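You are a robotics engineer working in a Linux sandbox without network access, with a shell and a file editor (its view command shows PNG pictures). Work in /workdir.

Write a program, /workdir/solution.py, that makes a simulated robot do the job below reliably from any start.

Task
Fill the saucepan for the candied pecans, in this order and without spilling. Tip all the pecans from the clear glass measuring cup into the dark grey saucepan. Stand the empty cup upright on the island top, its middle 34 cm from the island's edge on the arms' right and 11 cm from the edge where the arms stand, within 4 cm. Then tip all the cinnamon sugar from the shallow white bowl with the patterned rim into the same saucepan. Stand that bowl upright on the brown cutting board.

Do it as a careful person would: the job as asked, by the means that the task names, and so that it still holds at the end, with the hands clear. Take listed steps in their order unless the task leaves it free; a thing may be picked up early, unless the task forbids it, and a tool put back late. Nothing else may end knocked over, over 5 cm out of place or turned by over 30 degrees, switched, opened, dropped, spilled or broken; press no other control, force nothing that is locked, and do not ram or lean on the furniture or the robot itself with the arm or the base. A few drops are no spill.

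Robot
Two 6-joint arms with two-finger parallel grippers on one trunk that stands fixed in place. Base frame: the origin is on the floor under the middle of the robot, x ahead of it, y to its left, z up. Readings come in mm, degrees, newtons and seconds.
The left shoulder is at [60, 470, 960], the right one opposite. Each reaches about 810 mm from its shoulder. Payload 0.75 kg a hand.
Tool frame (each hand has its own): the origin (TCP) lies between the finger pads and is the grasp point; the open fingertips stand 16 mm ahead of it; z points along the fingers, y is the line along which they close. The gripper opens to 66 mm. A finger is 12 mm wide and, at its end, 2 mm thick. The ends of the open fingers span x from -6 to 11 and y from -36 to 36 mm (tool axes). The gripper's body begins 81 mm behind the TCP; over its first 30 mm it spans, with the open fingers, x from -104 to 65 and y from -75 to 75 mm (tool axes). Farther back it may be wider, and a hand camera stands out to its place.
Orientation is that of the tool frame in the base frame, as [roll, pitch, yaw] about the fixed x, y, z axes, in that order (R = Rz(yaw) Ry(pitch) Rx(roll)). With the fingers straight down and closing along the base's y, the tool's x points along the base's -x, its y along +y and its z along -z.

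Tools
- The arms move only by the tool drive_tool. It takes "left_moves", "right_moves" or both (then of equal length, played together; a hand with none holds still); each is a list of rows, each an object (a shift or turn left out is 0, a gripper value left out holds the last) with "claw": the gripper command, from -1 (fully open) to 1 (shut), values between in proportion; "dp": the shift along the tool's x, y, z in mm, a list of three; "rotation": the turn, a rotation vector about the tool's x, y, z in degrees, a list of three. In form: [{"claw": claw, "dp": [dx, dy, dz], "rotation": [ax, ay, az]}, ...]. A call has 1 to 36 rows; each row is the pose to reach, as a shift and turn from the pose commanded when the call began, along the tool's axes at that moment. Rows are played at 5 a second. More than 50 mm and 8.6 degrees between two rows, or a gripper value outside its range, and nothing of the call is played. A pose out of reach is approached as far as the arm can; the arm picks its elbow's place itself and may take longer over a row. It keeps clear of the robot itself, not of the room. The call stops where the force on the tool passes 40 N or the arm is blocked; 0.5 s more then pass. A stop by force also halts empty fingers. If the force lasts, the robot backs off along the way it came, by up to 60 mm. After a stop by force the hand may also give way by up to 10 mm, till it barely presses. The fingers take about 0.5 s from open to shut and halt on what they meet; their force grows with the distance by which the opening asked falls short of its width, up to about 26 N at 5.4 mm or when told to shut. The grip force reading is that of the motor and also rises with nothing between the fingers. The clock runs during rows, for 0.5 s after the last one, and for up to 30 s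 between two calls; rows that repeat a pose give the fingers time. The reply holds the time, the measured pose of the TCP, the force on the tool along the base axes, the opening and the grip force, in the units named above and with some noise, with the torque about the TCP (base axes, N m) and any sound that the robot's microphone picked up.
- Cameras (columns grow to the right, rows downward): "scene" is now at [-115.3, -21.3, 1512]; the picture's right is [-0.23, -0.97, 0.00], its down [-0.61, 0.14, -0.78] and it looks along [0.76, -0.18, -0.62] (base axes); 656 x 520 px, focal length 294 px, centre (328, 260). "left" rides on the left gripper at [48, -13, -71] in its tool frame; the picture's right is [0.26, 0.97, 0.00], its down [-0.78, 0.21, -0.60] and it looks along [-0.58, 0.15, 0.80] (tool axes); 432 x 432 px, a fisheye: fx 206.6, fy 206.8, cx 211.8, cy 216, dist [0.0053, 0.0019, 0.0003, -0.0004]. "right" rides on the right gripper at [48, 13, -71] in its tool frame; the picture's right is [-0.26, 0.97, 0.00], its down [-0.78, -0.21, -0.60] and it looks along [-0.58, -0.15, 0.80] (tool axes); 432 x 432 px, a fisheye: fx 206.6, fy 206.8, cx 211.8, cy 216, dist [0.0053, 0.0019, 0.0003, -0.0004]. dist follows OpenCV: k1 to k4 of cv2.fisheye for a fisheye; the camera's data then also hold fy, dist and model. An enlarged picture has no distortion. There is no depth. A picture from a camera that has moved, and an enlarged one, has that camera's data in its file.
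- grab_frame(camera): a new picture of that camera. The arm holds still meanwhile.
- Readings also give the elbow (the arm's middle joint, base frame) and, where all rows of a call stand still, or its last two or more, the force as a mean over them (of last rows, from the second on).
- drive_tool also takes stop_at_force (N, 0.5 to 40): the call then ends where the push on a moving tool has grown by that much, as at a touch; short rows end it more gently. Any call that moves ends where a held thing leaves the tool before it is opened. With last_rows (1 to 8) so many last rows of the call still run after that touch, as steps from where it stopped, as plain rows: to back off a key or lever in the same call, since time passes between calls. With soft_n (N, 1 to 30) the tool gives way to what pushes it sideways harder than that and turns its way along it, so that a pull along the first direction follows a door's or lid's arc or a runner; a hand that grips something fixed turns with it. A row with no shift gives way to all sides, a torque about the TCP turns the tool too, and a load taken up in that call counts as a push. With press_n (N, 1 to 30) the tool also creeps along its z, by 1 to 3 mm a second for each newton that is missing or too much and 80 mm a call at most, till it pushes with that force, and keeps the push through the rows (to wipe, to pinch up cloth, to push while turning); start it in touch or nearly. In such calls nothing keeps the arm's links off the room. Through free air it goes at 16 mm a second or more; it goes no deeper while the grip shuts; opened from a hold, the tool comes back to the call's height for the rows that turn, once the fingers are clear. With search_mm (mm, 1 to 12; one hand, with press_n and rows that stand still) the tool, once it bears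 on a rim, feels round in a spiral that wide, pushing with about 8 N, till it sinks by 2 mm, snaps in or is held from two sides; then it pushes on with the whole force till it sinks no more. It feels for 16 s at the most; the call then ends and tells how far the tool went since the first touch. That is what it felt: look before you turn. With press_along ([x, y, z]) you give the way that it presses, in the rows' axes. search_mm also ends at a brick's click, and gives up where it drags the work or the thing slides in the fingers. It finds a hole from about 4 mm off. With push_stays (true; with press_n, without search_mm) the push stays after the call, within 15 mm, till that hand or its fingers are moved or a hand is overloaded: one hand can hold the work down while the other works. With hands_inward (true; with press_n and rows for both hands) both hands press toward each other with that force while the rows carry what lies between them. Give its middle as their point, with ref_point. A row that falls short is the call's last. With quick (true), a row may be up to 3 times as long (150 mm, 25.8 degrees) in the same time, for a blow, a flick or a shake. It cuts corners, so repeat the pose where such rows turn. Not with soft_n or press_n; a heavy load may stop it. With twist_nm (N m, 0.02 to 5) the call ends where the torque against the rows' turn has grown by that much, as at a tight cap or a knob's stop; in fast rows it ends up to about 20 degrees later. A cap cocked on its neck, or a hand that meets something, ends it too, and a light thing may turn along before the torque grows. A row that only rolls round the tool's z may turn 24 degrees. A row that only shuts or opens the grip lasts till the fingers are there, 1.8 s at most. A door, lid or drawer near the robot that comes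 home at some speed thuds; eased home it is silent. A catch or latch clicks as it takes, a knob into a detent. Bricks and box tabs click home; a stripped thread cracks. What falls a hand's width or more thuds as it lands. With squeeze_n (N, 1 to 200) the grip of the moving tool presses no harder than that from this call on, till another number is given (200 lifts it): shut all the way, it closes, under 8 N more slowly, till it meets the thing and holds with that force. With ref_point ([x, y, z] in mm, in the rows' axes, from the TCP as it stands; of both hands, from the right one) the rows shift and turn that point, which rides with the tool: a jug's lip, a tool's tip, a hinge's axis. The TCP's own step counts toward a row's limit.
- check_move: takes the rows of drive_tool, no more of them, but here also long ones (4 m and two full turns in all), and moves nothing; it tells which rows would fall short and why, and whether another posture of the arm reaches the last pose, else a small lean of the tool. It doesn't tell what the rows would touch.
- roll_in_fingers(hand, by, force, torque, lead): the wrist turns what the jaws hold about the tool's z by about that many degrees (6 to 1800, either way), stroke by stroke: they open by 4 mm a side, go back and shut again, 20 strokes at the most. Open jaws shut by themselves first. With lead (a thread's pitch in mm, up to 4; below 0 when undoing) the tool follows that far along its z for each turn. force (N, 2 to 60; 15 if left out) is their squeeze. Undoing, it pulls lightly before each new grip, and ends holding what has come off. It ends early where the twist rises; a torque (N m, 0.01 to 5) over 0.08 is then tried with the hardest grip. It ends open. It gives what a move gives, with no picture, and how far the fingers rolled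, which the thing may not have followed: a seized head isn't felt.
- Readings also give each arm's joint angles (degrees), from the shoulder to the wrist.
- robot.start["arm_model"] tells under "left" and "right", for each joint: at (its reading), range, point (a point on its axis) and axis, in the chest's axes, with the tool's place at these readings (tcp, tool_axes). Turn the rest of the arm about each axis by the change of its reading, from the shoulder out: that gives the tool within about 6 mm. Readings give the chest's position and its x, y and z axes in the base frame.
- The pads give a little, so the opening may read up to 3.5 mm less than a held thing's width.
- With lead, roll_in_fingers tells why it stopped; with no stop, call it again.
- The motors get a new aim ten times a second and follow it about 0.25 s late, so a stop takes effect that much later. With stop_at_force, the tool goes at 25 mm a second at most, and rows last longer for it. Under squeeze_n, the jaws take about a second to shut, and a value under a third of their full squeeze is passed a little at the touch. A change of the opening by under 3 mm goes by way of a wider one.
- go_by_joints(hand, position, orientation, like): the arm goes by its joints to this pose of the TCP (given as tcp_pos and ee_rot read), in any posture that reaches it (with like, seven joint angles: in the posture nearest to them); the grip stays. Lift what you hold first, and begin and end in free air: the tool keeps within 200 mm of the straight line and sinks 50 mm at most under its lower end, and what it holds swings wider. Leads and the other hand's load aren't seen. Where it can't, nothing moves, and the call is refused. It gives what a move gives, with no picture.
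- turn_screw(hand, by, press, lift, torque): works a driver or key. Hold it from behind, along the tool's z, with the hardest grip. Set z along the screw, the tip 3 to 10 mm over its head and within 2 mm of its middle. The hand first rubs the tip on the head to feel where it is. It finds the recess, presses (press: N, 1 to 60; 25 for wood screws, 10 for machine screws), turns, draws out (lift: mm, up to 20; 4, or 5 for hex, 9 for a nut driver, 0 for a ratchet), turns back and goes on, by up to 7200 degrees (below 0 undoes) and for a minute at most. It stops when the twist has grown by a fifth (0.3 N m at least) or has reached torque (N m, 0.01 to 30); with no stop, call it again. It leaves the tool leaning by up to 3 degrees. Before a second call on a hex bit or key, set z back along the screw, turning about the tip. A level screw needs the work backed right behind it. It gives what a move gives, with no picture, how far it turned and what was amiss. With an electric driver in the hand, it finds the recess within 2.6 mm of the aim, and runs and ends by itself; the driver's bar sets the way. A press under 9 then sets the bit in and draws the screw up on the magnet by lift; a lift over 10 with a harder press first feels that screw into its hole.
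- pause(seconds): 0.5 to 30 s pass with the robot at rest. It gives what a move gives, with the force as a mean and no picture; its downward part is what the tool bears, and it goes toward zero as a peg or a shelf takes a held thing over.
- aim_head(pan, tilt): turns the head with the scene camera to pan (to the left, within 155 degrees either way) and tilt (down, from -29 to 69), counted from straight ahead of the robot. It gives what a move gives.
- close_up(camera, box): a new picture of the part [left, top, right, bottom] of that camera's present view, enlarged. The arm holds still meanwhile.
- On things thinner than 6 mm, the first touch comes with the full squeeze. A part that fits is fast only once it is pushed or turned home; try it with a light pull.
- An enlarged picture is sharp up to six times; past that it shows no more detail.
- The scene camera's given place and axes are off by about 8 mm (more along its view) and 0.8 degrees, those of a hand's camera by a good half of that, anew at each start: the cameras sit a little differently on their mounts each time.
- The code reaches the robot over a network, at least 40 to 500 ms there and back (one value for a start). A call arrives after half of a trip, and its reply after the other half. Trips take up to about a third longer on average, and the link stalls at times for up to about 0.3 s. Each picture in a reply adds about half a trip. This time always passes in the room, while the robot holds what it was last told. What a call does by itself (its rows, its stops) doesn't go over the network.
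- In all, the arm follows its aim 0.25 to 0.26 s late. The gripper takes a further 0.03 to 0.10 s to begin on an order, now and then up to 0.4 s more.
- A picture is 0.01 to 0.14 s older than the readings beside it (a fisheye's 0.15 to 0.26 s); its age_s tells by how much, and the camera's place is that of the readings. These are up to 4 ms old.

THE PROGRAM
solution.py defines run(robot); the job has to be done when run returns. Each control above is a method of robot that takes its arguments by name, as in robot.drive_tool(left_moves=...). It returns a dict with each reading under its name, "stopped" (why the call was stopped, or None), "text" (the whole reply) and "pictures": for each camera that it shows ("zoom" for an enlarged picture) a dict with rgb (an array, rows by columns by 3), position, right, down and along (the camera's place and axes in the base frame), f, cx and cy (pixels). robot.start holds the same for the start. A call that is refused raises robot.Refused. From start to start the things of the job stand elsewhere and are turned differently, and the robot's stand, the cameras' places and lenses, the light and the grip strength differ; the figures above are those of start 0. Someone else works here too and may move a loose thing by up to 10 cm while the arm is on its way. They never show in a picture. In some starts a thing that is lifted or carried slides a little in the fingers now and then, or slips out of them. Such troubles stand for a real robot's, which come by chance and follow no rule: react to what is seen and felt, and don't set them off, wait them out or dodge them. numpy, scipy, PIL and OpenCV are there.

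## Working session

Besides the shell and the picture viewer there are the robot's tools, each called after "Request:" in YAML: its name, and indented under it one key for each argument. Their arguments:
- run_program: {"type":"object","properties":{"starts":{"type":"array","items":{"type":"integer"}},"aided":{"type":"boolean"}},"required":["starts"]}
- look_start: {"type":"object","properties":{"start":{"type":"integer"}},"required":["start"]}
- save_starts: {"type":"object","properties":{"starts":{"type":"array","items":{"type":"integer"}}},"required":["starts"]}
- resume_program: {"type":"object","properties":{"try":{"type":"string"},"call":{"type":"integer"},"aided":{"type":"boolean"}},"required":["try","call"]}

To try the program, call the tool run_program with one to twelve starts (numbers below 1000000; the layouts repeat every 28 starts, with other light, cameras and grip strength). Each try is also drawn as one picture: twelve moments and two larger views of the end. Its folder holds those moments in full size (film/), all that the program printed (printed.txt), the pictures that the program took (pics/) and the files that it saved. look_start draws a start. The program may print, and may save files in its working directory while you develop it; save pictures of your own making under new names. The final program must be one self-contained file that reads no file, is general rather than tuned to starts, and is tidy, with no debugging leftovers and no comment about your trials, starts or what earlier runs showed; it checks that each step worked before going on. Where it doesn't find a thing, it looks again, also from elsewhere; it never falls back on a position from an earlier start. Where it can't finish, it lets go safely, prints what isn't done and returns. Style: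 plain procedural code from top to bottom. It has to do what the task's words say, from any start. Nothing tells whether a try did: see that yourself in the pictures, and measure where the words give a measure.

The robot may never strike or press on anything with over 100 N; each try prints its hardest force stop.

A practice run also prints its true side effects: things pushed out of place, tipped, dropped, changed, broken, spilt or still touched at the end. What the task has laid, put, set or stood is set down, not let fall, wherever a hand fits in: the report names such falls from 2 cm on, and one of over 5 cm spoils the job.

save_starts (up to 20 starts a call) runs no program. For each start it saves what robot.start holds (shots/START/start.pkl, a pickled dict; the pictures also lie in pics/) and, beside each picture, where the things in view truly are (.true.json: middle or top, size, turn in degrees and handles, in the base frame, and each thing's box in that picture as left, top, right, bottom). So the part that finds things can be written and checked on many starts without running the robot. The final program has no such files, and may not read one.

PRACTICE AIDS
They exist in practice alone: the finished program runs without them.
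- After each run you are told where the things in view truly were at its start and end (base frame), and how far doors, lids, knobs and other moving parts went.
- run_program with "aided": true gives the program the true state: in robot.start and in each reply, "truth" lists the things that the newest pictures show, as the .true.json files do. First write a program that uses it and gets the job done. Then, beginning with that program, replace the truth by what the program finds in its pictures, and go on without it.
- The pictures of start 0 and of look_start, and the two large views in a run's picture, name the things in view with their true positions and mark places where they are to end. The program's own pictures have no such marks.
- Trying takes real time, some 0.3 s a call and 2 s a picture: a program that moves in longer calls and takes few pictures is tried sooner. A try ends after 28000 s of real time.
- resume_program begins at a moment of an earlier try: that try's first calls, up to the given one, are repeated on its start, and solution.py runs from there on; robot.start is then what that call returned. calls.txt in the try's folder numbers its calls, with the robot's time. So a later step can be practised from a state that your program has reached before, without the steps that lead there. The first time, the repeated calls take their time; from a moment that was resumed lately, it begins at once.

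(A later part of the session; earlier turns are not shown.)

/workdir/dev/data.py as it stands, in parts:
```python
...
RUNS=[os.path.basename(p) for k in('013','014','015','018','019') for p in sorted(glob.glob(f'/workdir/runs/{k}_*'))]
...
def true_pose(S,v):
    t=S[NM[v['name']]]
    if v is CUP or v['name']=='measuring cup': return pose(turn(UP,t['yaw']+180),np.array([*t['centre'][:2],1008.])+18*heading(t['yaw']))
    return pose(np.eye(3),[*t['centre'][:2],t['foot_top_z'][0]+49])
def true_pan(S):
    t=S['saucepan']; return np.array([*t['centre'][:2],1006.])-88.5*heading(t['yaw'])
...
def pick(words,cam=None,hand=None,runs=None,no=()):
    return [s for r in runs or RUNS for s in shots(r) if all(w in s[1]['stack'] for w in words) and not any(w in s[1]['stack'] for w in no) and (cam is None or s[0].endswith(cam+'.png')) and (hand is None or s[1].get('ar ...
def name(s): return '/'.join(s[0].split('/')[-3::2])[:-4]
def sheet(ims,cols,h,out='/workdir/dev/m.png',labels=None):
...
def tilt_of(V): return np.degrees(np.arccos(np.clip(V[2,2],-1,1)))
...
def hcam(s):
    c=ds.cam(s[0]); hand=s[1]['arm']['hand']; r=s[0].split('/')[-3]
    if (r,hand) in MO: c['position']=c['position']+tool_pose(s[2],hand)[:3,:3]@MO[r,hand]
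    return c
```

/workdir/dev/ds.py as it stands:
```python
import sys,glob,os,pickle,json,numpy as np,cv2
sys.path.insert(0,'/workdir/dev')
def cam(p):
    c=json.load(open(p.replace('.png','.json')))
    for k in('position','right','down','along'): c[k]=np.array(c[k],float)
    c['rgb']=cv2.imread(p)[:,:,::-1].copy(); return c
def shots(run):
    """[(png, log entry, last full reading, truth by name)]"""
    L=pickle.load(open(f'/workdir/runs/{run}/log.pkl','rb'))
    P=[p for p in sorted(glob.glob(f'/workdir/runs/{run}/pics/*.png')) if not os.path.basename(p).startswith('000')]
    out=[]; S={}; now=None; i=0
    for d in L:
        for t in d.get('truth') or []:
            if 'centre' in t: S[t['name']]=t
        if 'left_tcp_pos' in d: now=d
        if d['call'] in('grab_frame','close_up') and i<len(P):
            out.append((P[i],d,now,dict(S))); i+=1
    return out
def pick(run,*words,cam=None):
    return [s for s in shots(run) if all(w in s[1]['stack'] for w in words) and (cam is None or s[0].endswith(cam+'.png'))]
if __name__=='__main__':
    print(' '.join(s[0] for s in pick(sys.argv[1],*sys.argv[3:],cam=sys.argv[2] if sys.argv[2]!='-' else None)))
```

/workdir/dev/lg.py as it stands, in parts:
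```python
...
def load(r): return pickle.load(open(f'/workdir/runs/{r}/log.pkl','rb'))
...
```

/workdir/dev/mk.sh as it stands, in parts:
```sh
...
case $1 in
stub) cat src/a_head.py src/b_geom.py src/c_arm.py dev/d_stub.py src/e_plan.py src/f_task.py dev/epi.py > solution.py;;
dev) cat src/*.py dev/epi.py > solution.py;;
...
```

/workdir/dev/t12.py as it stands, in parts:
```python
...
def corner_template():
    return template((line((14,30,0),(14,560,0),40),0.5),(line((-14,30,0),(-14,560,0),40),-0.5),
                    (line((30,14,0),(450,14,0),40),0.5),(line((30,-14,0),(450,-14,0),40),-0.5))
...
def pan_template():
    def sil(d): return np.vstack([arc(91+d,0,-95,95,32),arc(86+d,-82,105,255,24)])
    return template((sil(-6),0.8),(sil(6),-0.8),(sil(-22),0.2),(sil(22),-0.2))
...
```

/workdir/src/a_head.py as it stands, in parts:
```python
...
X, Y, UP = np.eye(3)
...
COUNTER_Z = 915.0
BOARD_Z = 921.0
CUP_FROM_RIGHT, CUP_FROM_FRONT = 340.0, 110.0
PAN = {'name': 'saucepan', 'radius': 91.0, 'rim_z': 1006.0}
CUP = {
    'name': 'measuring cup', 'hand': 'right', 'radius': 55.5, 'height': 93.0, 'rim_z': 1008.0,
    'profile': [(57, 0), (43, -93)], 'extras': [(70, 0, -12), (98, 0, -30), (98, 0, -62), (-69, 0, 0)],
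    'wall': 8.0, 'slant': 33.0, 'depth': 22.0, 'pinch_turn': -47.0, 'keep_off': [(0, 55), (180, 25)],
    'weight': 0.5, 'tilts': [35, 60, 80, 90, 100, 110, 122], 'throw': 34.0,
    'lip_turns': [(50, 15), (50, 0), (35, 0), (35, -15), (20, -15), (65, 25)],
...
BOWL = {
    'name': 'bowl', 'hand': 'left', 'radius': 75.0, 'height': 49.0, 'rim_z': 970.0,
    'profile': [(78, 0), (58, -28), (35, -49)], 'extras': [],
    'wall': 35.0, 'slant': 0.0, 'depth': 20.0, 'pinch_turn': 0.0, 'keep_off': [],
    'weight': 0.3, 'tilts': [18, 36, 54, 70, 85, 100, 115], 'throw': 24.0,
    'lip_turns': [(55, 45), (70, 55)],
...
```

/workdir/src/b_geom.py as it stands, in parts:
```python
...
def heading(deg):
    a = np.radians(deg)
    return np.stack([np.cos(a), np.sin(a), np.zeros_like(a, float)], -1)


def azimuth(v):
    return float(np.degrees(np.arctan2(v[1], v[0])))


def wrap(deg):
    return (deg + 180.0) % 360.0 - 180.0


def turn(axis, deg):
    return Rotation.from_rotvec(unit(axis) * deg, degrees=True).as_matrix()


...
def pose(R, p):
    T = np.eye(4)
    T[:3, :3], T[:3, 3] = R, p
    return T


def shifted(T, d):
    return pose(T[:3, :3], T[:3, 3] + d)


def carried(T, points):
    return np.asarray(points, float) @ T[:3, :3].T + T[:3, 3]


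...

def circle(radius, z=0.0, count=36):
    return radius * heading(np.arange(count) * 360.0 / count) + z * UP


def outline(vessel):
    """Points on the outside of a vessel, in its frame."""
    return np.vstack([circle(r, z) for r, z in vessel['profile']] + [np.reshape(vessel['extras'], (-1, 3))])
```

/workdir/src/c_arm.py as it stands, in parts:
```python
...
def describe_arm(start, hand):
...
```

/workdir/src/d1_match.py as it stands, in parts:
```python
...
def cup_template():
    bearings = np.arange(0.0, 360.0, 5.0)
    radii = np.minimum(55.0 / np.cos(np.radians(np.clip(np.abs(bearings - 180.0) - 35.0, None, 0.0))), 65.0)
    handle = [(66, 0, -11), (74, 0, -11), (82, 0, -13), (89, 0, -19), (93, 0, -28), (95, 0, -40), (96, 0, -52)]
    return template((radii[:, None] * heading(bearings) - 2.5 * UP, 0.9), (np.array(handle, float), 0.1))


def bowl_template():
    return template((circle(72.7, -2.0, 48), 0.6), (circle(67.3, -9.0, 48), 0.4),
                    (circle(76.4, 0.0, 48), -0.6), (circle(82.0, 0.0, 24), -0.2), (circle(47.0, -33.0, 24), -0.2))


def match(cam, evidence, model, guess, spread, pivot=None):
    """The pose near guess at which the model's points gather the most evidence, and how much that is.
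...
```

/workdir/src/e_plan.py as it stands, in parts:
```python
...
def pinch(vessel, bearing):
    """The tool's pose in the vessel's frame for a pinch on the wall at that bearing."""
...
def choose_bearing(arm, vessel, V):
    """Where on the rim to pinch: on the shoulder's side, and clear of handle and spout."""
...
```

View /workdir/dev/m.png

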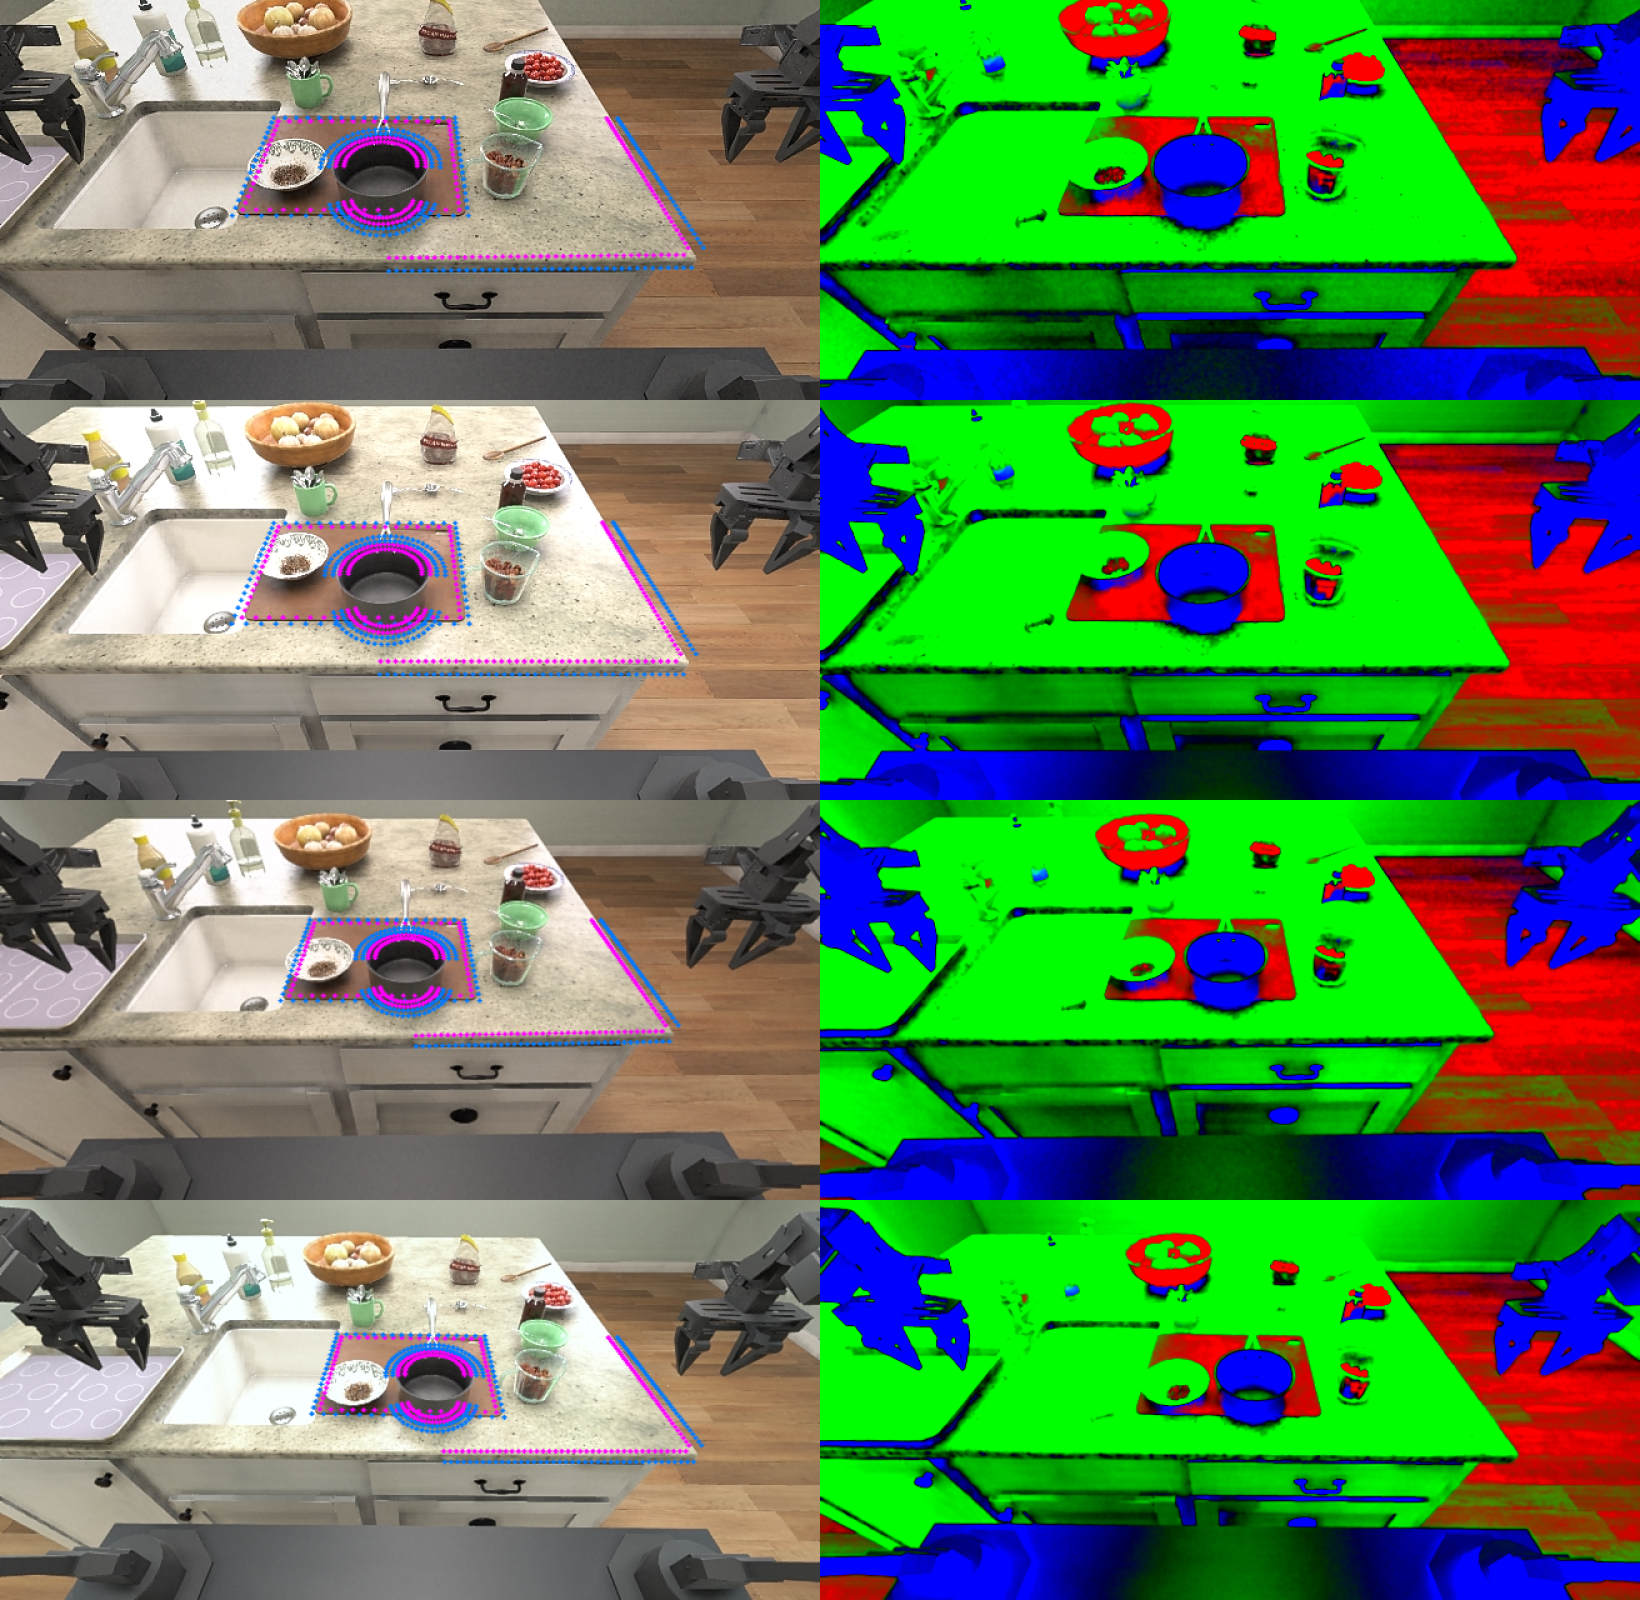

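```bash
cd /workdir/dev; ls ../runs/019_start30; cat ../runs/019_start30/printed.txt | head -30; cat > t13.py <<'EOF'
from t12 import *
E={}
def add(k,v): E.setdefault(k,[]).append(v)
for r in RUNS:
    s0=pick(['aim_head'],'scene',runs=[r])[0]; wide=ds.cam(s0[0]); t=s0[3]['island top']; C=np.array([t['centre'][0]-640,t['centre'][1]-943.5,915]); goal=C+[110,340,0]
    for v,hand,ev,M in((CUP,'right',glass_edges,cup_template()),(BOWL,'left',china_pattern,bowl_template())):
        try:
            sz=pick(['find_vessel'],'zoom',hand,[r])[0]; sh=pick(['see_vessel'],hand,hand,[r],no=['hover_over'])[0]; sp=pick(['find_pan'],'zoom',hand,[r])[0]
        except IndexError: continue
        W=true_pose(sz[3],v); k=v is CUP
        H,_=match(hcam(sh),ev,M,W,[25,25,20,8,8,20*k])
        for mode,dz in(('2d',0),('3d',35)):
            Z,_=match(ds.cam(sz[0]),ev,M,W,[60,60,dz,0,0,40*k]); off=H[:3,3]-Z[:3,3]
            if mode=='2d': off[2]=0
            else: off[2]+=W[2,3]-H[2,3]
            c=ds.cam(sp[0]); c['position']=c['position']+off
            P,sc=match(c,dark_grey,pan_template(),pose(np.eye(3),true_pan(sp[3])),[100,100,0,0,0,0]); add(hand+mode+'pan',[*(P[:2,3]-true_pan(sp[3])[:2]),sc])
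            if k:
                V,sc=match(dict(wide,position=wide['position']+off),pale_stone,corner_template(),pose(np.eye(3),C),[60,60,0,0,0,5]); add(mode+'goal',(carried(V,[110,340,0])-goal)[:2])
        add(hand+'H',H[:3,3]-W[:3,3])
for k,A in E.items():
    A=np.array(A); print(k,len(A),'mean',A.mean(0),'std',A.std(0),'min',A.min(0),'max',A.max(0))
EOF
time python3 t13.py
```

```text
calls.txt
film
film.png
log.pkl
pics
printed.txt
solution.py
Setback: the left arm was stopped in row 11 (left hand): the held thing left the tool; the commanded pose is now the measured one.
Setback: the left arm was stopped in row 4 (left hand): the force on the tool passed its limit at 40 N (the readings are from after the stop); the commanded pose is now the measured one.
Setback: the left arm was stopped in row 3 (left hand): the force on the tool passed its limit at 40 N (the readings are from after the stop); the commanded pose is now the measured one.
Setback: the left arm was stopped in row 4 (left hand): the force on the tool passed its limit at 40 N (the readings are from after the stop); the commanded pose is now the measured one.
Setback: the left arm was stopped in row 3 (left hand): the force on the tool passed its limit at 40 N (the readings are from after the stop); the commanded pose is now the measured one.
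Setback: the bowl is prying the fingers apart.
Giving up, as the bowl has had all its attempts. Not done: tip the cinnamon sugar into the saucepan; stand the bowl on the cutting board.
right2dpan 41 mean [-5.4   3.14  0.89] std [3.36 4.68 0.06] min [-13.17  -8.86   0.72] max [ 4.   12.07  0.95]
2dgoal 41 mean [-5.03  0.28] std [5.71 7.1 ] min [-15.81 -11.29] max [ 6.85 21.84]
right3dpan 41 mean [-4.58  3.6   0.92] std [3.07 2.6  0.02] min [-11.17  -1.91   0.8 ] max [3.38 8.89 0.96]
3dgoal 41 mean [-4.86  0.31] std [2.26 4.03] min [-8.87 -7.78] max [-0.95 10.18]
rightH 41 mean [ 3.03 -2.04 -4.28] std [1.75 2.11 3.49] min [ -0.1   -7.42 -11.17] max [5.93 1.87 4.44]
left2dpan 39 mean [-1.72  2.16  0.89] std [4.47 7.23 0.07] min [ -9.25 -10.34   0.69] max [12.87 22.16  0.95]
left3dpan 39 mean [-1.86  2.38  0.92] std [2.72 6.2  0.04] min [-6.45 -8.57  0.75] max [ 3.05 20.39  0.96]
leftH 39 mean [ 0.27  1.93 -6.37] std [1.35 5.68 6.39] min [ -4.12  -7.44 -20.  ] max [ 2.57 16.08  5.01]
real	2m21.500s
user	2m50.390s
sys	0m22.344s
```

```bash
cd /workdir/dev; cat > t14.py <<'EOF'
from t12 import *
for r in [r for r in RUNS if r[:3] in('018','019')]:
    line=r
    for s in pick(['find_pan'],'zoom',None,[r]):
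        c=ds.cam(s[0]); G=pose(np.eye(3),true_pan(s[3]))
        P,sc=match(c,dark_grey,pan_template(),G,[130,130,30,0,0,0])
        line+=' | %.2f (%.0f %.0f %.0f)'%(sc,*(P-G)[:3,3])
    print(line)
ims=[];L=[]
for r in RUNS[1::7]:
  for hand,v in(('right',CUP),('left',BOWL)):
    S=pick(['measure_grip'],hand,hand,[r])
    for s in(S[3],S[-1]): ims.append(ds.cam(s[0])['rgb'][:330,50:380]); L.append(name(s))
sheet(ims,8,240,labels=L)
EOF
time python3 t14.py
```

```text
018_start10 | 0.93 (0 -6 1) | 0.58 (-19 -13 17) | 0.40 (-39 -4 30) | 0.95 (1 -7 1) | 0.62 (-21 -4 18) | 0.70 (-15 -5 13)
018_start17 | 0.93 (4 10 -8) | 0.55 (-8 6 3) | 0.50 (-31 8 7) | 0.94 (4 10 -8) | 0.61 (-37 14 27) | 0.61 (-16 12 9)
018_start2 | 0.93 (-3 -12 3) | 0.42 (-39 -26 30) | 0.65 (-23 -7 21) | 0.94 (-2 -12 3) | 0.63 (-20 -8 18) | 0.68 (-2 -12 2)
018_start20 | 0.94 (-1 13 9) | 0.35 (-27 9 29) | 0.69 (13 11 -10) | 0.94 (-0 14 8) | 0.74 (-8 16 14) | 0.73 (-3 15 10)
019_start24 | 0.95 (-11 7 -23) | 0.43 (-46 -9 5) | 0.68 (-23 11 -13) | 0.95 (-9 7 -24) | 0.66 (-26 11 -10) | 0.72 (-12 8 -23)
019_start25 | 0.93 (3 5 -0) | 0.45 (-28 -2 26) | 0.53 (-25 7 26) | 0.94 (4 5 -1) | 0.66 (-15 9 14) | 0.74 (-7 6 6)
019_start26 | 0.93 (4 -3 3) | 0.41 (-34 -4 30) | 0.44 (17 -5 -15) | 0.93 (4 -3 3) | 0.73 (5 -3 2) | 0.70 (8 -5 -1)
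019_start27 | 0.93 (-6 -3 0) | 0.39 (-35 -11 21) | 0.65 (-20 -1 13) | 0.94 (-5 -3 -0) | 0.62 (-24 0 16) | 0.69 (-15 -2 6)
019_start28 | 0.87 (2 1 -13) | 0.38 (-34 -12 19) | 0.60 (-0 0 -11) | 0.85 (2 1 -13) | 0.58 (-21 6 6) | 0.64 (3 1 -15)
019_start29 | 0.92 (7 4 -0) | 0.39 (-24 -7 23) | 0.63 (-2 4 8) | 0.93 (7 4 -0) | 0.64 (-14 8 17) | 0.70 (3 4 3)
019_start30 | 0.93 (-13 2 -4) | 0.41 (-47 -11 23) | 0.64 (-26 5 9) | 0.94 (-12 2 -5)
019_start31 | 0.94 (3 4 -14) | 0.43 (-31 -10 10) | 0.68 (-7 8 -8) | 0.94 (4 4 -15) | 0.64 (-9 7 -4) | 0.73 (2 5 -13)
019_start32 | 0.94 (1 -6 -14) | 0.44 (-44 -12 22) | 0.47 (-15 -2 0) | 0.94 (3 -6 -15) | 0.81 (4 -7 -17) | 0.78 (2 -6 -14)
019_start33 | 0.94 (3 9 -7) | 0.41 (-41 -8 28) | 0.67 (-14 12 7) | 0.94 (3 9 -8) | 0.65 (-15 12 8) | 0.67 (4 9 -8)
019_start38 | 0.91 (11 11 -6) | 0.57 (-1 8 2) | 0.41 (-38 13 30) | 0.91 (14 11 -8) | 0.65 (-11 13 11) | 0.69 (-4 12 4)
019_start45 | 0.92 (-11 9 1) | 0.59 (24 18 -24) | 0.50 (-40 6 18) | 0.93 (-10 9 0) | 0.62 (-45 12 30) | 0.64 (-38 12 24)
real	0m48.631s
user	0m44.936s
sys	0m6.919s
```

View /workdir/dev/m.png

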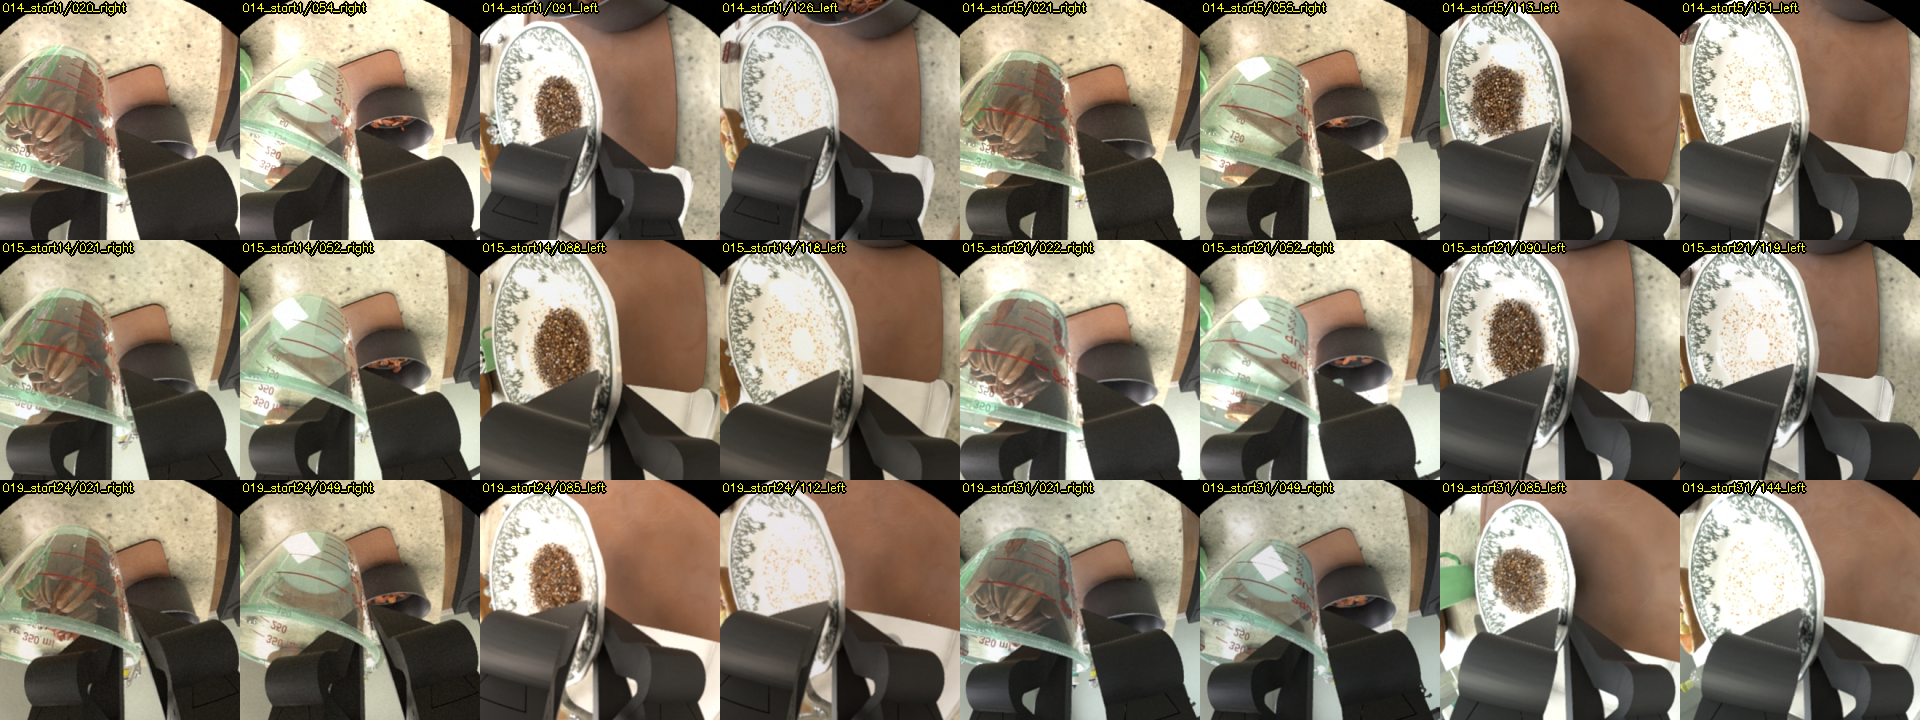

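```bash
cd /workdir; cat > src/d1_match.py <<'EOF'
# ---------------------------------------------------------------- matching models to pictures

def project(cam, points):
    d = np.asarray(points, float) - cam['position']
    x, y, z = d @ cam['right'], d @ cam['down'], d @ cam['along']
    if cam.get('model') == 'fisheye':
        r = np.hypot(x, y) + 1e-9
        a = np.arctan2(r, z)
        s = a * np.polyval([*cam['dist'][::-1], 1.0], a * a) / r
    else:
        s = 1.0 / np.maximum(z, 1.0)
    return np.stack([cam['cx'] + cam['f'] * s * x, cam['cy'] + cam.get('fy', cam['f']) * s * y], -1)


def pixels_per_mm(cam, place):
    return cam['f'] / np.linalg.norm(place - cam['position'])


def sample(cam, image, points):
    """The image's values at rows of points in space; 0 outside the picture."""
    return cv2.remap(image.astype(np.float32), project(cam, points).astype(np.float32), None, cv2.INTER_LINEAR)


def blurred(image, pixels):
    return cv2.GaussianBlur(image.astype(np.float32), (0, 0), max(pixels, 0.6))


def disc(pixels):
    return cv2.getStructuringElement(cv2.MORPH_ELLIPSE, (2 * int(pixels / 2) + 3,) * 2)


def ramp(values, low, high):
    return np.clip((values - low) / (high - low), 0.0, 1.0)


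def tones(cam):
    """Logarithms of red, green and blue: their contrasts don't depend on exposure or colour cast."""
    return np.moveaxis(np.log(blurred(cam['rgb'], 0.8) + 25.0), 2, 0)


def tones_on_stone(cam):
    """The tones against those of the picture's light quarter, which is mostly the island top."""
    red, green, blue = tones(cam)
    light = blue >= np.percentile(blue, 75)
    return [tone - np.median(tone[light]) for tone in (red, green, blue)]


def pale_stone(cam, _scale):
    red, green, _ = tones_on_stone(cam)
    return ramp(green, -0.6, -0.2) * ramp(green - red, -0.2, -0.08)


def brown_wood(cam, _scale):
    red, green, _ = tones_on_stone(cam)
    return ramp(red - green, 0.1, 0.22)


def dark_grey(cam, _scale):
    red, green, _ = tones_on_stone(cam)
    return ramp(red, -0.55, -0.85) * ramp(red - green, 0.2, 0.1)


def glass_edges(cam, scale):
    """Narrow bands that are a little greener than what lies on either side."""
    red, green, _ = tones(cam)
    tint = green - red
    tint = np.clip(tint - np.median(tint[green >= np.percentile(green, 60)]), -0.06, None)
    return ramp(cv2.morphologyEx(tint, cv2.MORPH_TOPHAT, disc(11.0 * scale)), 0.015, 0.07) * ramp(tint, 0.33, 0.22)


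def china_pattern(cam, scale):
    """Fine dark marks, not brown, on white."""
    red, green, blue = tones(cam)
    ground = cv2.morphologyEx(blue, cv2.MORPH_CLOSE, disc(9.0 * scale))
    white = np.percentile(ground, 97)
    tint = green - red - np.median((green - red)[blue > white - 0.2])
    greyish = ramp(tint, -0.09, -0.04) * ramp(tint, 0.25, 0.17)
    return ramp(ground - blue, 0.03, 0.22) * ramp(ground - white, -0.65, -0.4) * greyish


def template(*groups):
    """Points and weights from groups of (points, weight of the whole group)."""
    return np.vstack([p for p, _ in groups]), np.concatenate([np.full(len(p), w / len(p)) for p, w in groups])


def polyline(corners, count):
    corners = np.array([(x, y, 0.0) for x, y in corners])
    return np.vstack([np.linspace(a, b, count, endpoint=False) for a, b in zip(corners, corners[1:])])


def corner_template():
    """The island top's front right corner: x along the right edge, y along the front edge."""
    return template((polyline([(450, 14), (9, 14), (9, 560)], 40), 1.0),
                    (polyline([(450, -14), (-19, -14), (-19, 560)], 40), -1.0))


def board_template():
    border = np.array([(1, 1), (1, -1), (-1, -1), (-1, 1), (1, 1)])
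    return template((polyline(border * (BOARD_HALF - 8.0), 16), 1.0), (polyline(border * (BOARD_HALF + 8.0), 16), -1.0))


def pan_template():
    """The silhouette from the robot's side: the far half of the rim and the near half of the base."""
    return template(*[(np.vstack([arc(PAN_RADIUS + d, 0.0, -95, 95, 32), arc(86.0 + d, -82.0, 105, 255, 24)]), weight)
                      for d, weight in ((-6, 0.8), (6, -0.8), (-22, 0.2), (22, -0.2))])


def cup_template():
    bearings = np.arange(0.0, 360.0, 5.0)
    radii = np.minimum(55.0 / np.cos(np.radians(np.clip(np.abs(bearings - 180.0) - 35.0, None, 0.0))), 65.0)
    handle = [(66, 0, -11), (74, 0, -11), (82, 0, -13), (89, 0, -19), (93, 0, -28), (95, 0, -40), (96, 0, -52)]
    return template((radii[:, None] * heading(bearings) - 2.5 * UP, 0.9), (np.array(handle, float), 0.1))


def bowl_template():
    return template((circle(72.7, -2.0, 48), 0.6), (circle(67.3, -9.0, 48), 0.4),
                    (circle(76.4, 0.0, 48), -0.6), (circle(82.0, 0.0, 24), -0.2), (circle(47.0, -33.0, 24), -0.2))


def held_cup_template(bearing):
    """The stretches of rim and base that the hand's camera sees beside a pinch at that bearing."""
    stretches = [(55.5, -2.5, -15, 75, 0.6), (55.5, 2.0, 10, 75, -0.25), (55.0, -7.0, 10, 75, -0.25),
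                 (41.0, -89.0, 5, 95, 0.4), (46.0, -97.0, 5, 95, -0.3)]
    return template(*[(arc(r, z, bearing + a, bearing + b, 24), weight) for r, z, a, b, weight in stretches])


def held_bowl_template(cam, V, bearing):
    """The bowl's own pattern, as this picture shows it beside a pinch at that bearing."""
    wall = [(75, -0.5), (72, -3), (69, -6.5), (66, -10), (63, -14), (59, -19), (54, -25)]
    points = np.vstack([arc(r, z, bearing + 10, bearing + 250, 70) for r, z in wall])
    scale = pixels_per_mm(cam, V[:3, 3])
    values = sample(cam, blurred(china_pattern(cam, scale), 0.8 * scale), carried(V, points)[None])[0]
    weights = values - values.mean()
    return points, weights / max(weights @ values, 1.0)


def match(cam, evidence, model, guess, spread, pivot=None):
    """The pose near guess at which the model's points gather the most evidence, and how much that is.

    spread bounds the shifts along and the turns about the axes of pivot, which is the guess itself by default.
    """
    pivot = guess if pivot is None else pivot
    points, weights = carried(np.linalg.inv(pivot) @ guess, model[0]), model[1]
    scale = pixels_per_mm(cam, guess[:3, 3])
    image = evidence(cam, scale)
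    spread, rng = np.array(spread, float), np.random.default_rng(0)

    def motions(trials):
        tilts = Rotation.from_rotvec(trials[:, 3:] * spread[3:] * [1, 1, 0], degrees=True)
        spins = Rotation.from_rotvec(trials[:, 3:] * spread[3:] * [0, 0, 1], degrees=True)
        return pivot[:3, :3] @ (tilts * spins).as_matrix(), carried(pivot, trials[:, :3] * spread[:3])

    def merit(trials, view):
        R, p = motions(trials)
        gathered = sample(cam, view, points @ R.transpose(0, 2, 1) + p[:, None]) @ weights
        return gathered * (1.0 - 0.02 * (trials ** 2).sum(axis=1)) - (np.abs(trials).max(axis=1) > 1.0)

    trials = rng.uniform(-1, 1, (1500000 // len(points), 6)) * (spread > 0)
    for mm, keep in ((4.0, 200), (2.0, 90), (0.8, 48)):
        view, trials[-1] = blurred(image, mm * scale), 0.0
        merits = merit(trials, view)
        order = np.argsort(-merits)[:keep]
        trials, merits = trials[order], merits[order]
        for _ in range(40):
            a, b = rng.integers(keep, size=(2, keep))
            leader = np.argsort(-merits)[rng.integers(keep // 6, size=keep)]
            pull = (trials[leader] - trials + trials[a] - trials[b]) * (rng.random((keep, 6)) < 0.8)
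            jitter = rng.normal(size=trials.shape) * (spread > 0) * mm / np.maximum(spread, 4.0)
            bred = trials + rng.random((keep, 1)) * (pull + 0.3 * jitter)
            bred_merits = merit(bred, view)
            better = bred_merits > merits
            trials[better], merits[better] = bred[better], bred_merits[better]
    R, p = motions(trials[[merits.argmax()]])
    return pose(R[0], p[0]) @ np.linalg.inv(pivot) @ guess, float(merits.max())


EOF
python3 - <<'EOF'
p='src/b_geom.py'; s=open(p).read()
s=s.replace('''def circle(radius, z=0.0, count=36):
    return radius * heading(np.arange(count) * 360.0 / count) + z * UP
''','''def arc(radius, z, first, last, count):
    return radius * heading(np.linspace(first, last, count)) + z * UP


def circle(radius, z=0.0, count=36):
    return arc(radius, z, 0.0, 360.0 - 360.0 / count, count)
''')
open(p,'w').write(s)
p='src/a_head.py'; s=open(p).read()
s=s.replace("""BOARD_Z = 921.0
""","""BOARD_Z, BOARD_HALF = 921.0, np.array([162.0, 222.0])
PAN_RIM_Z, PAN_RADIUS = 1006.0, 91.0
""").replace("""PAN = {'name': 'saucepan', 'radius': 91.0, 'rim_z': 1006.0}
""","")
open(p,'w').write(s)
EOF
cd dev; cat > t15.py <<'EOF'
from data import *
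import sys
rng=np.random.default_rng(1)
E={}
def add(k,v): E.setdefault(k,[]).append(v)
for r in RUNS[int(sys.argv[1])::2]:
    for v,hand,ev,M in((CUP,'right',glass_edges,cup_template()),(BOWL,'left',china_pattern,bowl_template())):
        k=v is CUP
        try: sh=pick(['see_vessel','hover_over'],hand,hand,[r])[0]; sp=pick(['see_vessel'],hand,hand,[r],no=['hover_over'])[0]
        except IndexError: continue
        W=true_pose(sh[3],v); c=hcam(sh)
        G=shifted(W,[*rng.uniform(-70,70,2),0])@pose(turn(UP,rng.uniform(-90,90)),[0,0,0])
        A,s1=match(c,ev,M,G,[130,130,25,0,0,180*k]); B,s2=match(c,ev,M,A,[15,15,25,9,9,25*k])
        add(hand+' hover',[s1,s2,*(B-W)[:3,3],tilt_of(B),wrap(azimuth(B[:3,0])-azimuth(W[:3,0]))*k])
        C,s3=match(hcam(sp),ev,M,B,[20,20,20,8,8,15*k]); add(hand+' poised',[s3,*(C-W)[:3,3],tilt_of(C),wrap(azimuth(C[:3,0])-azimuth(W[:3,0]))*k])
        # false level: blank out the vessel
        hull=cv2.convexHull(project(c,carried(B,outline(v)*[1.1,1.1,1])).astype(np.int32))
        def ev2(cam,scale):
            e=ev(cam,scale).copy(); cv2.fillConvexPoly(e,hull,0); return e
        A,s1=match(c,ev2,M,G,[130,130,25,0,0,180*k]); B,s2=match(c,ev2,M,A,[15,15,25,9,9,25*k]); add(hand+' false',[s1,s2])
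        # scene zoom: own and false
        s=pick(['find_vessel'],'zoom',hand,[r])[0]; c=ds.cam(s[0]); G[:3,:3]=np.eye(3)
        A,s1=match(c,ev,M,G,[170,130,25,0,0,180*k]); add(hand+' zoom',[s1,*(A-W)[:3,3],wrap(azimuth(A[:3,0])-azimuth(W[:3,0]))*k])
        hull=cv2.convexHull(project(c,carried(A,outline(v)*[1.1,1.1,1])).astype(np.int32))
        A,s1=match(c,ev2,M,G,[170,130,25,0,0,180*k]); add(hand+' zoomfalse',[s1])
for k,A in E.items():
    A=np.array(A); print(k,len(A),'mean',A.mean(0),'std',A.std(0),'min',A.min(0),'max',A.max(0))
EOF
export OMP_NUM_THREADS=1 OPENBLAS_NUM_THREADS=1; time (python3 t15.py 0 > o0.txt & python3 t15.py 1 > o1.txt; wait); cat o0.txt o1.txt
```

```text
right hover 21 mean [ 0.88  0.9   7.65 -0.16 -3.59  2.26 -5.98] std [ 0.13  0.13 18.89  3.98  2.37  1.74 25.62] min [   0.39    0.36   -2.93   -5.58   -9.22    0.68 -120.27] max [ 0.96  0.98 91.16  8.55  0.24  7.92  3.46]
right poised 21 mean [ 0.87  5.96 -1.64 -5.41  2.25 -8.73] std [ 0.11 15.73  4.87  5.04  2.24 28.56] min [   0.38    0.52   -7.5   -22.19    0.1  -136.13] max [ 0.93 75.99 17.1   4.56 10.62  1.02]
right false 21 mean [0.25 0.23] std [0.07 0.07] min [0.17 0.14] max [0.44 0.44]
right zoom 21 mean [ 0.89  3.76 -1.9  -1.81  1.8 ] std [ 0.02  6.91  8.58 10.39  0.67] min [  0.83  -8.39 -17.94 -23.05   0.49] max [ 0.92 12.54 14.47 14.37  3.15]
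right zoomfalse 21 mean [0.13] std [0.02] min [0.1] max [0.2]
left hover 20 mean [ 0.44  0.49  2.93 -0.68 -7.73  3.32  0.  ] std [0.05 0.05 3.56 3.25 6.07 2.52 0.  ] min [  0.35   0.38  -6.21  -8.93 -18.55   0.36   0.  ] max [ 0.53  0.59 11.68  5.7   1.84  8.87  0.  ]
left poised 20 mean [ 0.45  0.05  2.84 -8.11  3.5   0.  ] std [0.05 1.14 6.44 7.55 2.35 0.  ] min [  0.39  -2.11  -7.35 -22.55   1.06   0.  ] max [ 0.56  1.76 16.36  2.96  8.78  0.  ]
left false 20 mean [0.06 0.06] std [0.03 0.03] min [0.03 0.02] max [0.13 0.14]
left zoom 20 mean [ 0.61 -4.41  3.83  0.07  0.  ] std [ 0.03  7.64  9.66 10.26  0.  ] min [  0.55 -21.32 -16.09 -19.96   0.  ] max [ 0.66  9.02 23.98 16.25  0.  ]
left zoomfalse 20 mean [0.05] std [0.02] min [0.02] max [0.11]
right hover 20 mean [ 0.89  0.92  4.62 -0.66 -2.95  2.03  0.37] std [0.06 0.05 2.35 3.44 3.19 1.13 2.14] min [  0.75   0.78   0.48  -5.12 -10.76   0.4   -3.55] max [0.95 0.97 9.63 7.07 3.31 4.29 5.33]
right poised 20 mean [ 0.87  3.65 -1.64 -4.04  2.36 -0.2 ] std [0.03 1.66 1.75 3.63 1.26 2.  ] min [  0.82   0.33  -4.31 -10.88   0.47  -4.2 ] max [0.92 5.99 1.84 1.51 5.05 3.18]
right false 20 mean [0.25 0.23] std [0.06 0.1 ] min [0.16 0.14] max [0.44 0.6 ]
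right zoom 20 mean [ 0.88  4.56 -6.51 -0.23  1.51] std [0.03 8.07 8.11 9.71 0.94] min [  0.81 -10.53 -21.33 -24.23  -1.49] max [ 0.93 17.78  9.23 14.22  3.  ]
right zoomfalse 20 mean [0.15] std [0.04] min [0.11] max [0.29]
left hover 19 mean [ 0.45  0.48  2.85 -0.82 -4.86  2.51  0.  ] std [0.06 0.06 1.73 3.08 4.87 1.22 0.  ] min [  0.37   0.38  -0.55  -5.86 -14.08   0.64  -0.  ] max [ 0.56  0.59  6.91  5.8   3.2   5.07 -0.  ]
left poised 19 mean [ 0.45  0.78  1.04 -4.89  2.47  0.  ] std [0.06 0.92 4.75 5.02 1.11 0.  ] min [  0.34  -1.14  -5.89 -13.02   0.22  -0.  ] max [ 0.53  2.37  8.42  4.21  4.42 -0.  ]
left false 19 mean [0.05 0.05] std [0.03 0.02] min [0.02 0.01] max [0.11 0.09]
left zoom 19 mean [ 0.61 -1.   -1.18  0.25  0.  ] std [ 0.03  7.52  7.94 10.15  0.  ] min [  0.52 -13.5  -15.31 -23.52   0.  ] max [ 0.64 11.51 12.31 15.18  0.  ]
left zoomfalse 19 mean [0.04] std [0.01] min [0.01] max [0.08]
real	1m45.732s
user	2m58.084s
sys	0m23.784s
```

```bash
cd /workdir/dev; cat > t15.py <<'EOF'
from data import *
import sys
rng=np.random.default_rng(1)
E={}
def add(k,v): E.setdefault(k,[]).append(v)
for r in RUNS[int(sys.argv[1])::2]:
    for v,hand,ev,M in((CUP,'right',glass_edges,cup_template()),(BOWL,'left',china_pattern,bowl_template())):
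        k=v is CUP
        try: sh=pick(['see_vessel','hover_over'],hand,hand,[r])[0]; sp=pick(['see_vessel'],hand,hand,[r],no=['hover_over'])[0]
        except IndexError: continue
        W=true_pose(sh[3],v); c=hcam(sh)
        G=shifted(W,[*rng.uniform(-25,25,2),0])@pose(turn(UP,rng.uniform(-9,9)),[0,0,0])
        B,s2=match(c,ev,M,G,[45,45,25,8,8,20*k])
        add(hand+' hover',[s2,*(B-W)[:3,3],tilt_of(B),wrap(azimuth(B[:3,0])-azimuth(W[:3,0]))*k])
        C,s3=match(hcam(sp),ev,M,B,[20,20,20,8,8,15*k]); add(hand+' poised',[s3,*(C-W)[:3,3],tilt_of(C),wrap(azimuth(C[:3,0])-azimuth(W[:3,0]))*k])
        P=pinch(v,choose_bearing(describe_arm(pickle.load(open('/workdir/shots/0/start.pkl','rb')),hand),v,W))
        add(hand+' pinchpoint hover',(B@P-W@P)[:3,3]); add(hand+' pinchpoint poised',(C@P-W@P)[:3,3]); add(hand+' pinchpoint diff',(C@P-B@P)[:3,3])
        if s2<(0.35,0.75)[k] or s3<(0.35,0.75)[k]: print(r,hand,s2,s3)
for k,A in E.items():
    A=np.array(A); print(k,len(A),'mean',A.mean(0),'std',A.std(0),'min',A.min(0),'max',A.max(0))
EOF
export OMP_NUM_THREADS=1 OPENBLAS_NUM_THREADS=1; time (python3 t15.py 0 > o0.txt & python3 t15.py 1 > o1.txt; wait); cat o0.txt o1.txt
```

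```text
014_start3 right 0.6142429454303273 0.8844878637724806
019_start31 left 0.34897447692563827 0.37694679194528613
right hover 21 mean [ 0.91  3.51 -0.19 -3.31  1.94 -0.26] std [0.08 2.84 4.   1.97 1.2  1.73] min [ 0.61 -2.87 -5.45 -7.3   0.68 -3.09] max [0.96 8.48 8.73 0.13 4.93 3.17]
right poised 21 mean [ 0.89  2.58 -2.51 -4.62  1.8  -2.32] std [0.02 1.56 2.5  3.32 1.27 2.37] min [  0.86   0.68  -7.63 -11.17   0.05  -7.06] max [0.93 6.23 1.21 4.19 4.89 2.04]
right pinchpoint hover 21 mean [ 3.54  0.11 -3.02] std [3.02 4.42 2.37] min [-3.63 -8.19 -9.88] max [ 8.92 11.51 -0.35]
right pinchpoint poised 21 mean [ 3.53 -0.47 -4.88] std [1.53 2.57 3.66] min [  0.29  -7.65 -13.44] max [6.67 4.63 3.35]
right pinchpoint diff 21 mean [-0.01 -0.58 -1.86] std [2.18 3.86 2.38] min [-4.16 -6.89 -5.26] max [4.76 8.72 5.18]
left hover 20 mean [ 0.49  2.83 -0.22 -7.8   3.61  0.  ] std [0.06 3.48 3.12 6.09 2.52 0.  ] min [  0.35  -6.2   -8.59 -18.44   0.44   0.  ] max [ 0.6  11.12  3.99  1.39  8.83  0.  ]
left poised 20 mean [ 0.45  0.07  2.88 -8.2   3.43  0.  ] std [0.05 1.17 6.45 7.59 2.4  0.  ] min [  0.38  -2.32  -7.41 -22.09   0.74   0.  ] max [ 0.54  1.78 16.57  2.63  8.96  0.  ]
left pinchpoint hover 20 mean [ 2.08 -2.52 -7.9 ] std [4.25 5.49 4.03] min [ -9.23 -13.66 -15.4 ] max [10.51  8.13 -1.7 ]
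left pinchpoint poised 20 mean [-0.82  0.86 -7.4 ] std [2.14 5.89 5.45] min [ -5.31  -9.68 -17.47] max [ 2.11 12.11  0.79]
left pinchpoint diff 20 mean [-2.9   3.38  0.5 ] std [3.37 7.23 2.27] min [-10.22  -7.62  -4.43] max [ 6.7  17.88  3.63]
014_start8 left 0.4122000224988711 0.34198797635345884
019_start26 left 0.35740201201019134 0.3307527954012673
right hover 20 mean [ 0.92  4.53 -0.65 -2.89  2.02  0.33] std [0.05 2.4  3.45 3.13 1.1  2.1 ] min [  0.78   0.23  -5.08 -10.2    0.67  -3.72] max [0.96 9.53 7.18 3.31 4.15 5.09]
right poised 20 mean [ 0.87  3.67 -1.55 -4.1   2.38 -0.27] std [0.03 1.7  1.73 3.64 1.27 2.06] min [  0.82   0.13  -4.34 -10.8    0.52  -4.4 ] max [0.92 6.   1.85 1.45 5.1  3.46]
right pinchpoint hover 20 mean [ 4.43 -0.91 -2.69] std [2.53 4.24 3.07] min [ 0.64 -7.35 -9.  ] max [9.86 8.91 4.59]
right pinchpoint poised 20 mean [ 4.11 -1.21 -4.55] std [1.69 2.45 3.38] min [  1.07  -5.26 -10.55] max [6.82 4.03 1.69]
right pinchpoint diff 20 mean [-0.32 -0.3  -1.86] std [2.25 3.55 1.38] min [-4.69 -5.98 -3.99] max [3.17 6.56 1.93]
left hover 19 mean [ 0.48  2.91 -1.01 -4.89  2.55  0.  ] std [0.05 1.84 2.58 4.52 1.14 0.  ] min [  0.36  -0.57  -5.62 -13.76   0.97  -0.  ] max [ 0.54  6.83  5.19  3.02  5.29 -0.  ]
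left poised 19 mean [ 0.45  0.8   1.03 -4.88  2.43  0.  ] std [0.06 0.86 4.72 5.11 1.13 0.  ] min [  0.33  -1.32  -5.82 -13.56   0.37  -0.  ] max [ 0.55  2.4   7.81  4.53  4.39 -0.  ]
left pinchpoint hover 19 mean [ 1.93 -4.11 -5.42] std [2.34 5.83 3.33] min [ -1.67 -11.88 -12.68] max [6.17 6.42 1.23]
left pinchpoint poised 19 mean [-0.3  -1.95 -4.84] std [2.2  5.83 3.99] min [ -5.37 -10.81 -10.83] max [4.2  8.45 2.42]
left pinchpoint diff 19 mean [-2.23  2.16  0.58] std [2.2  4.21 1.92] min [-5.96 -4.39 -2.05] max [1.52 9.76 6.32]
real	0m27.350s
user	0m46.718s
sys	0m6.779s
```

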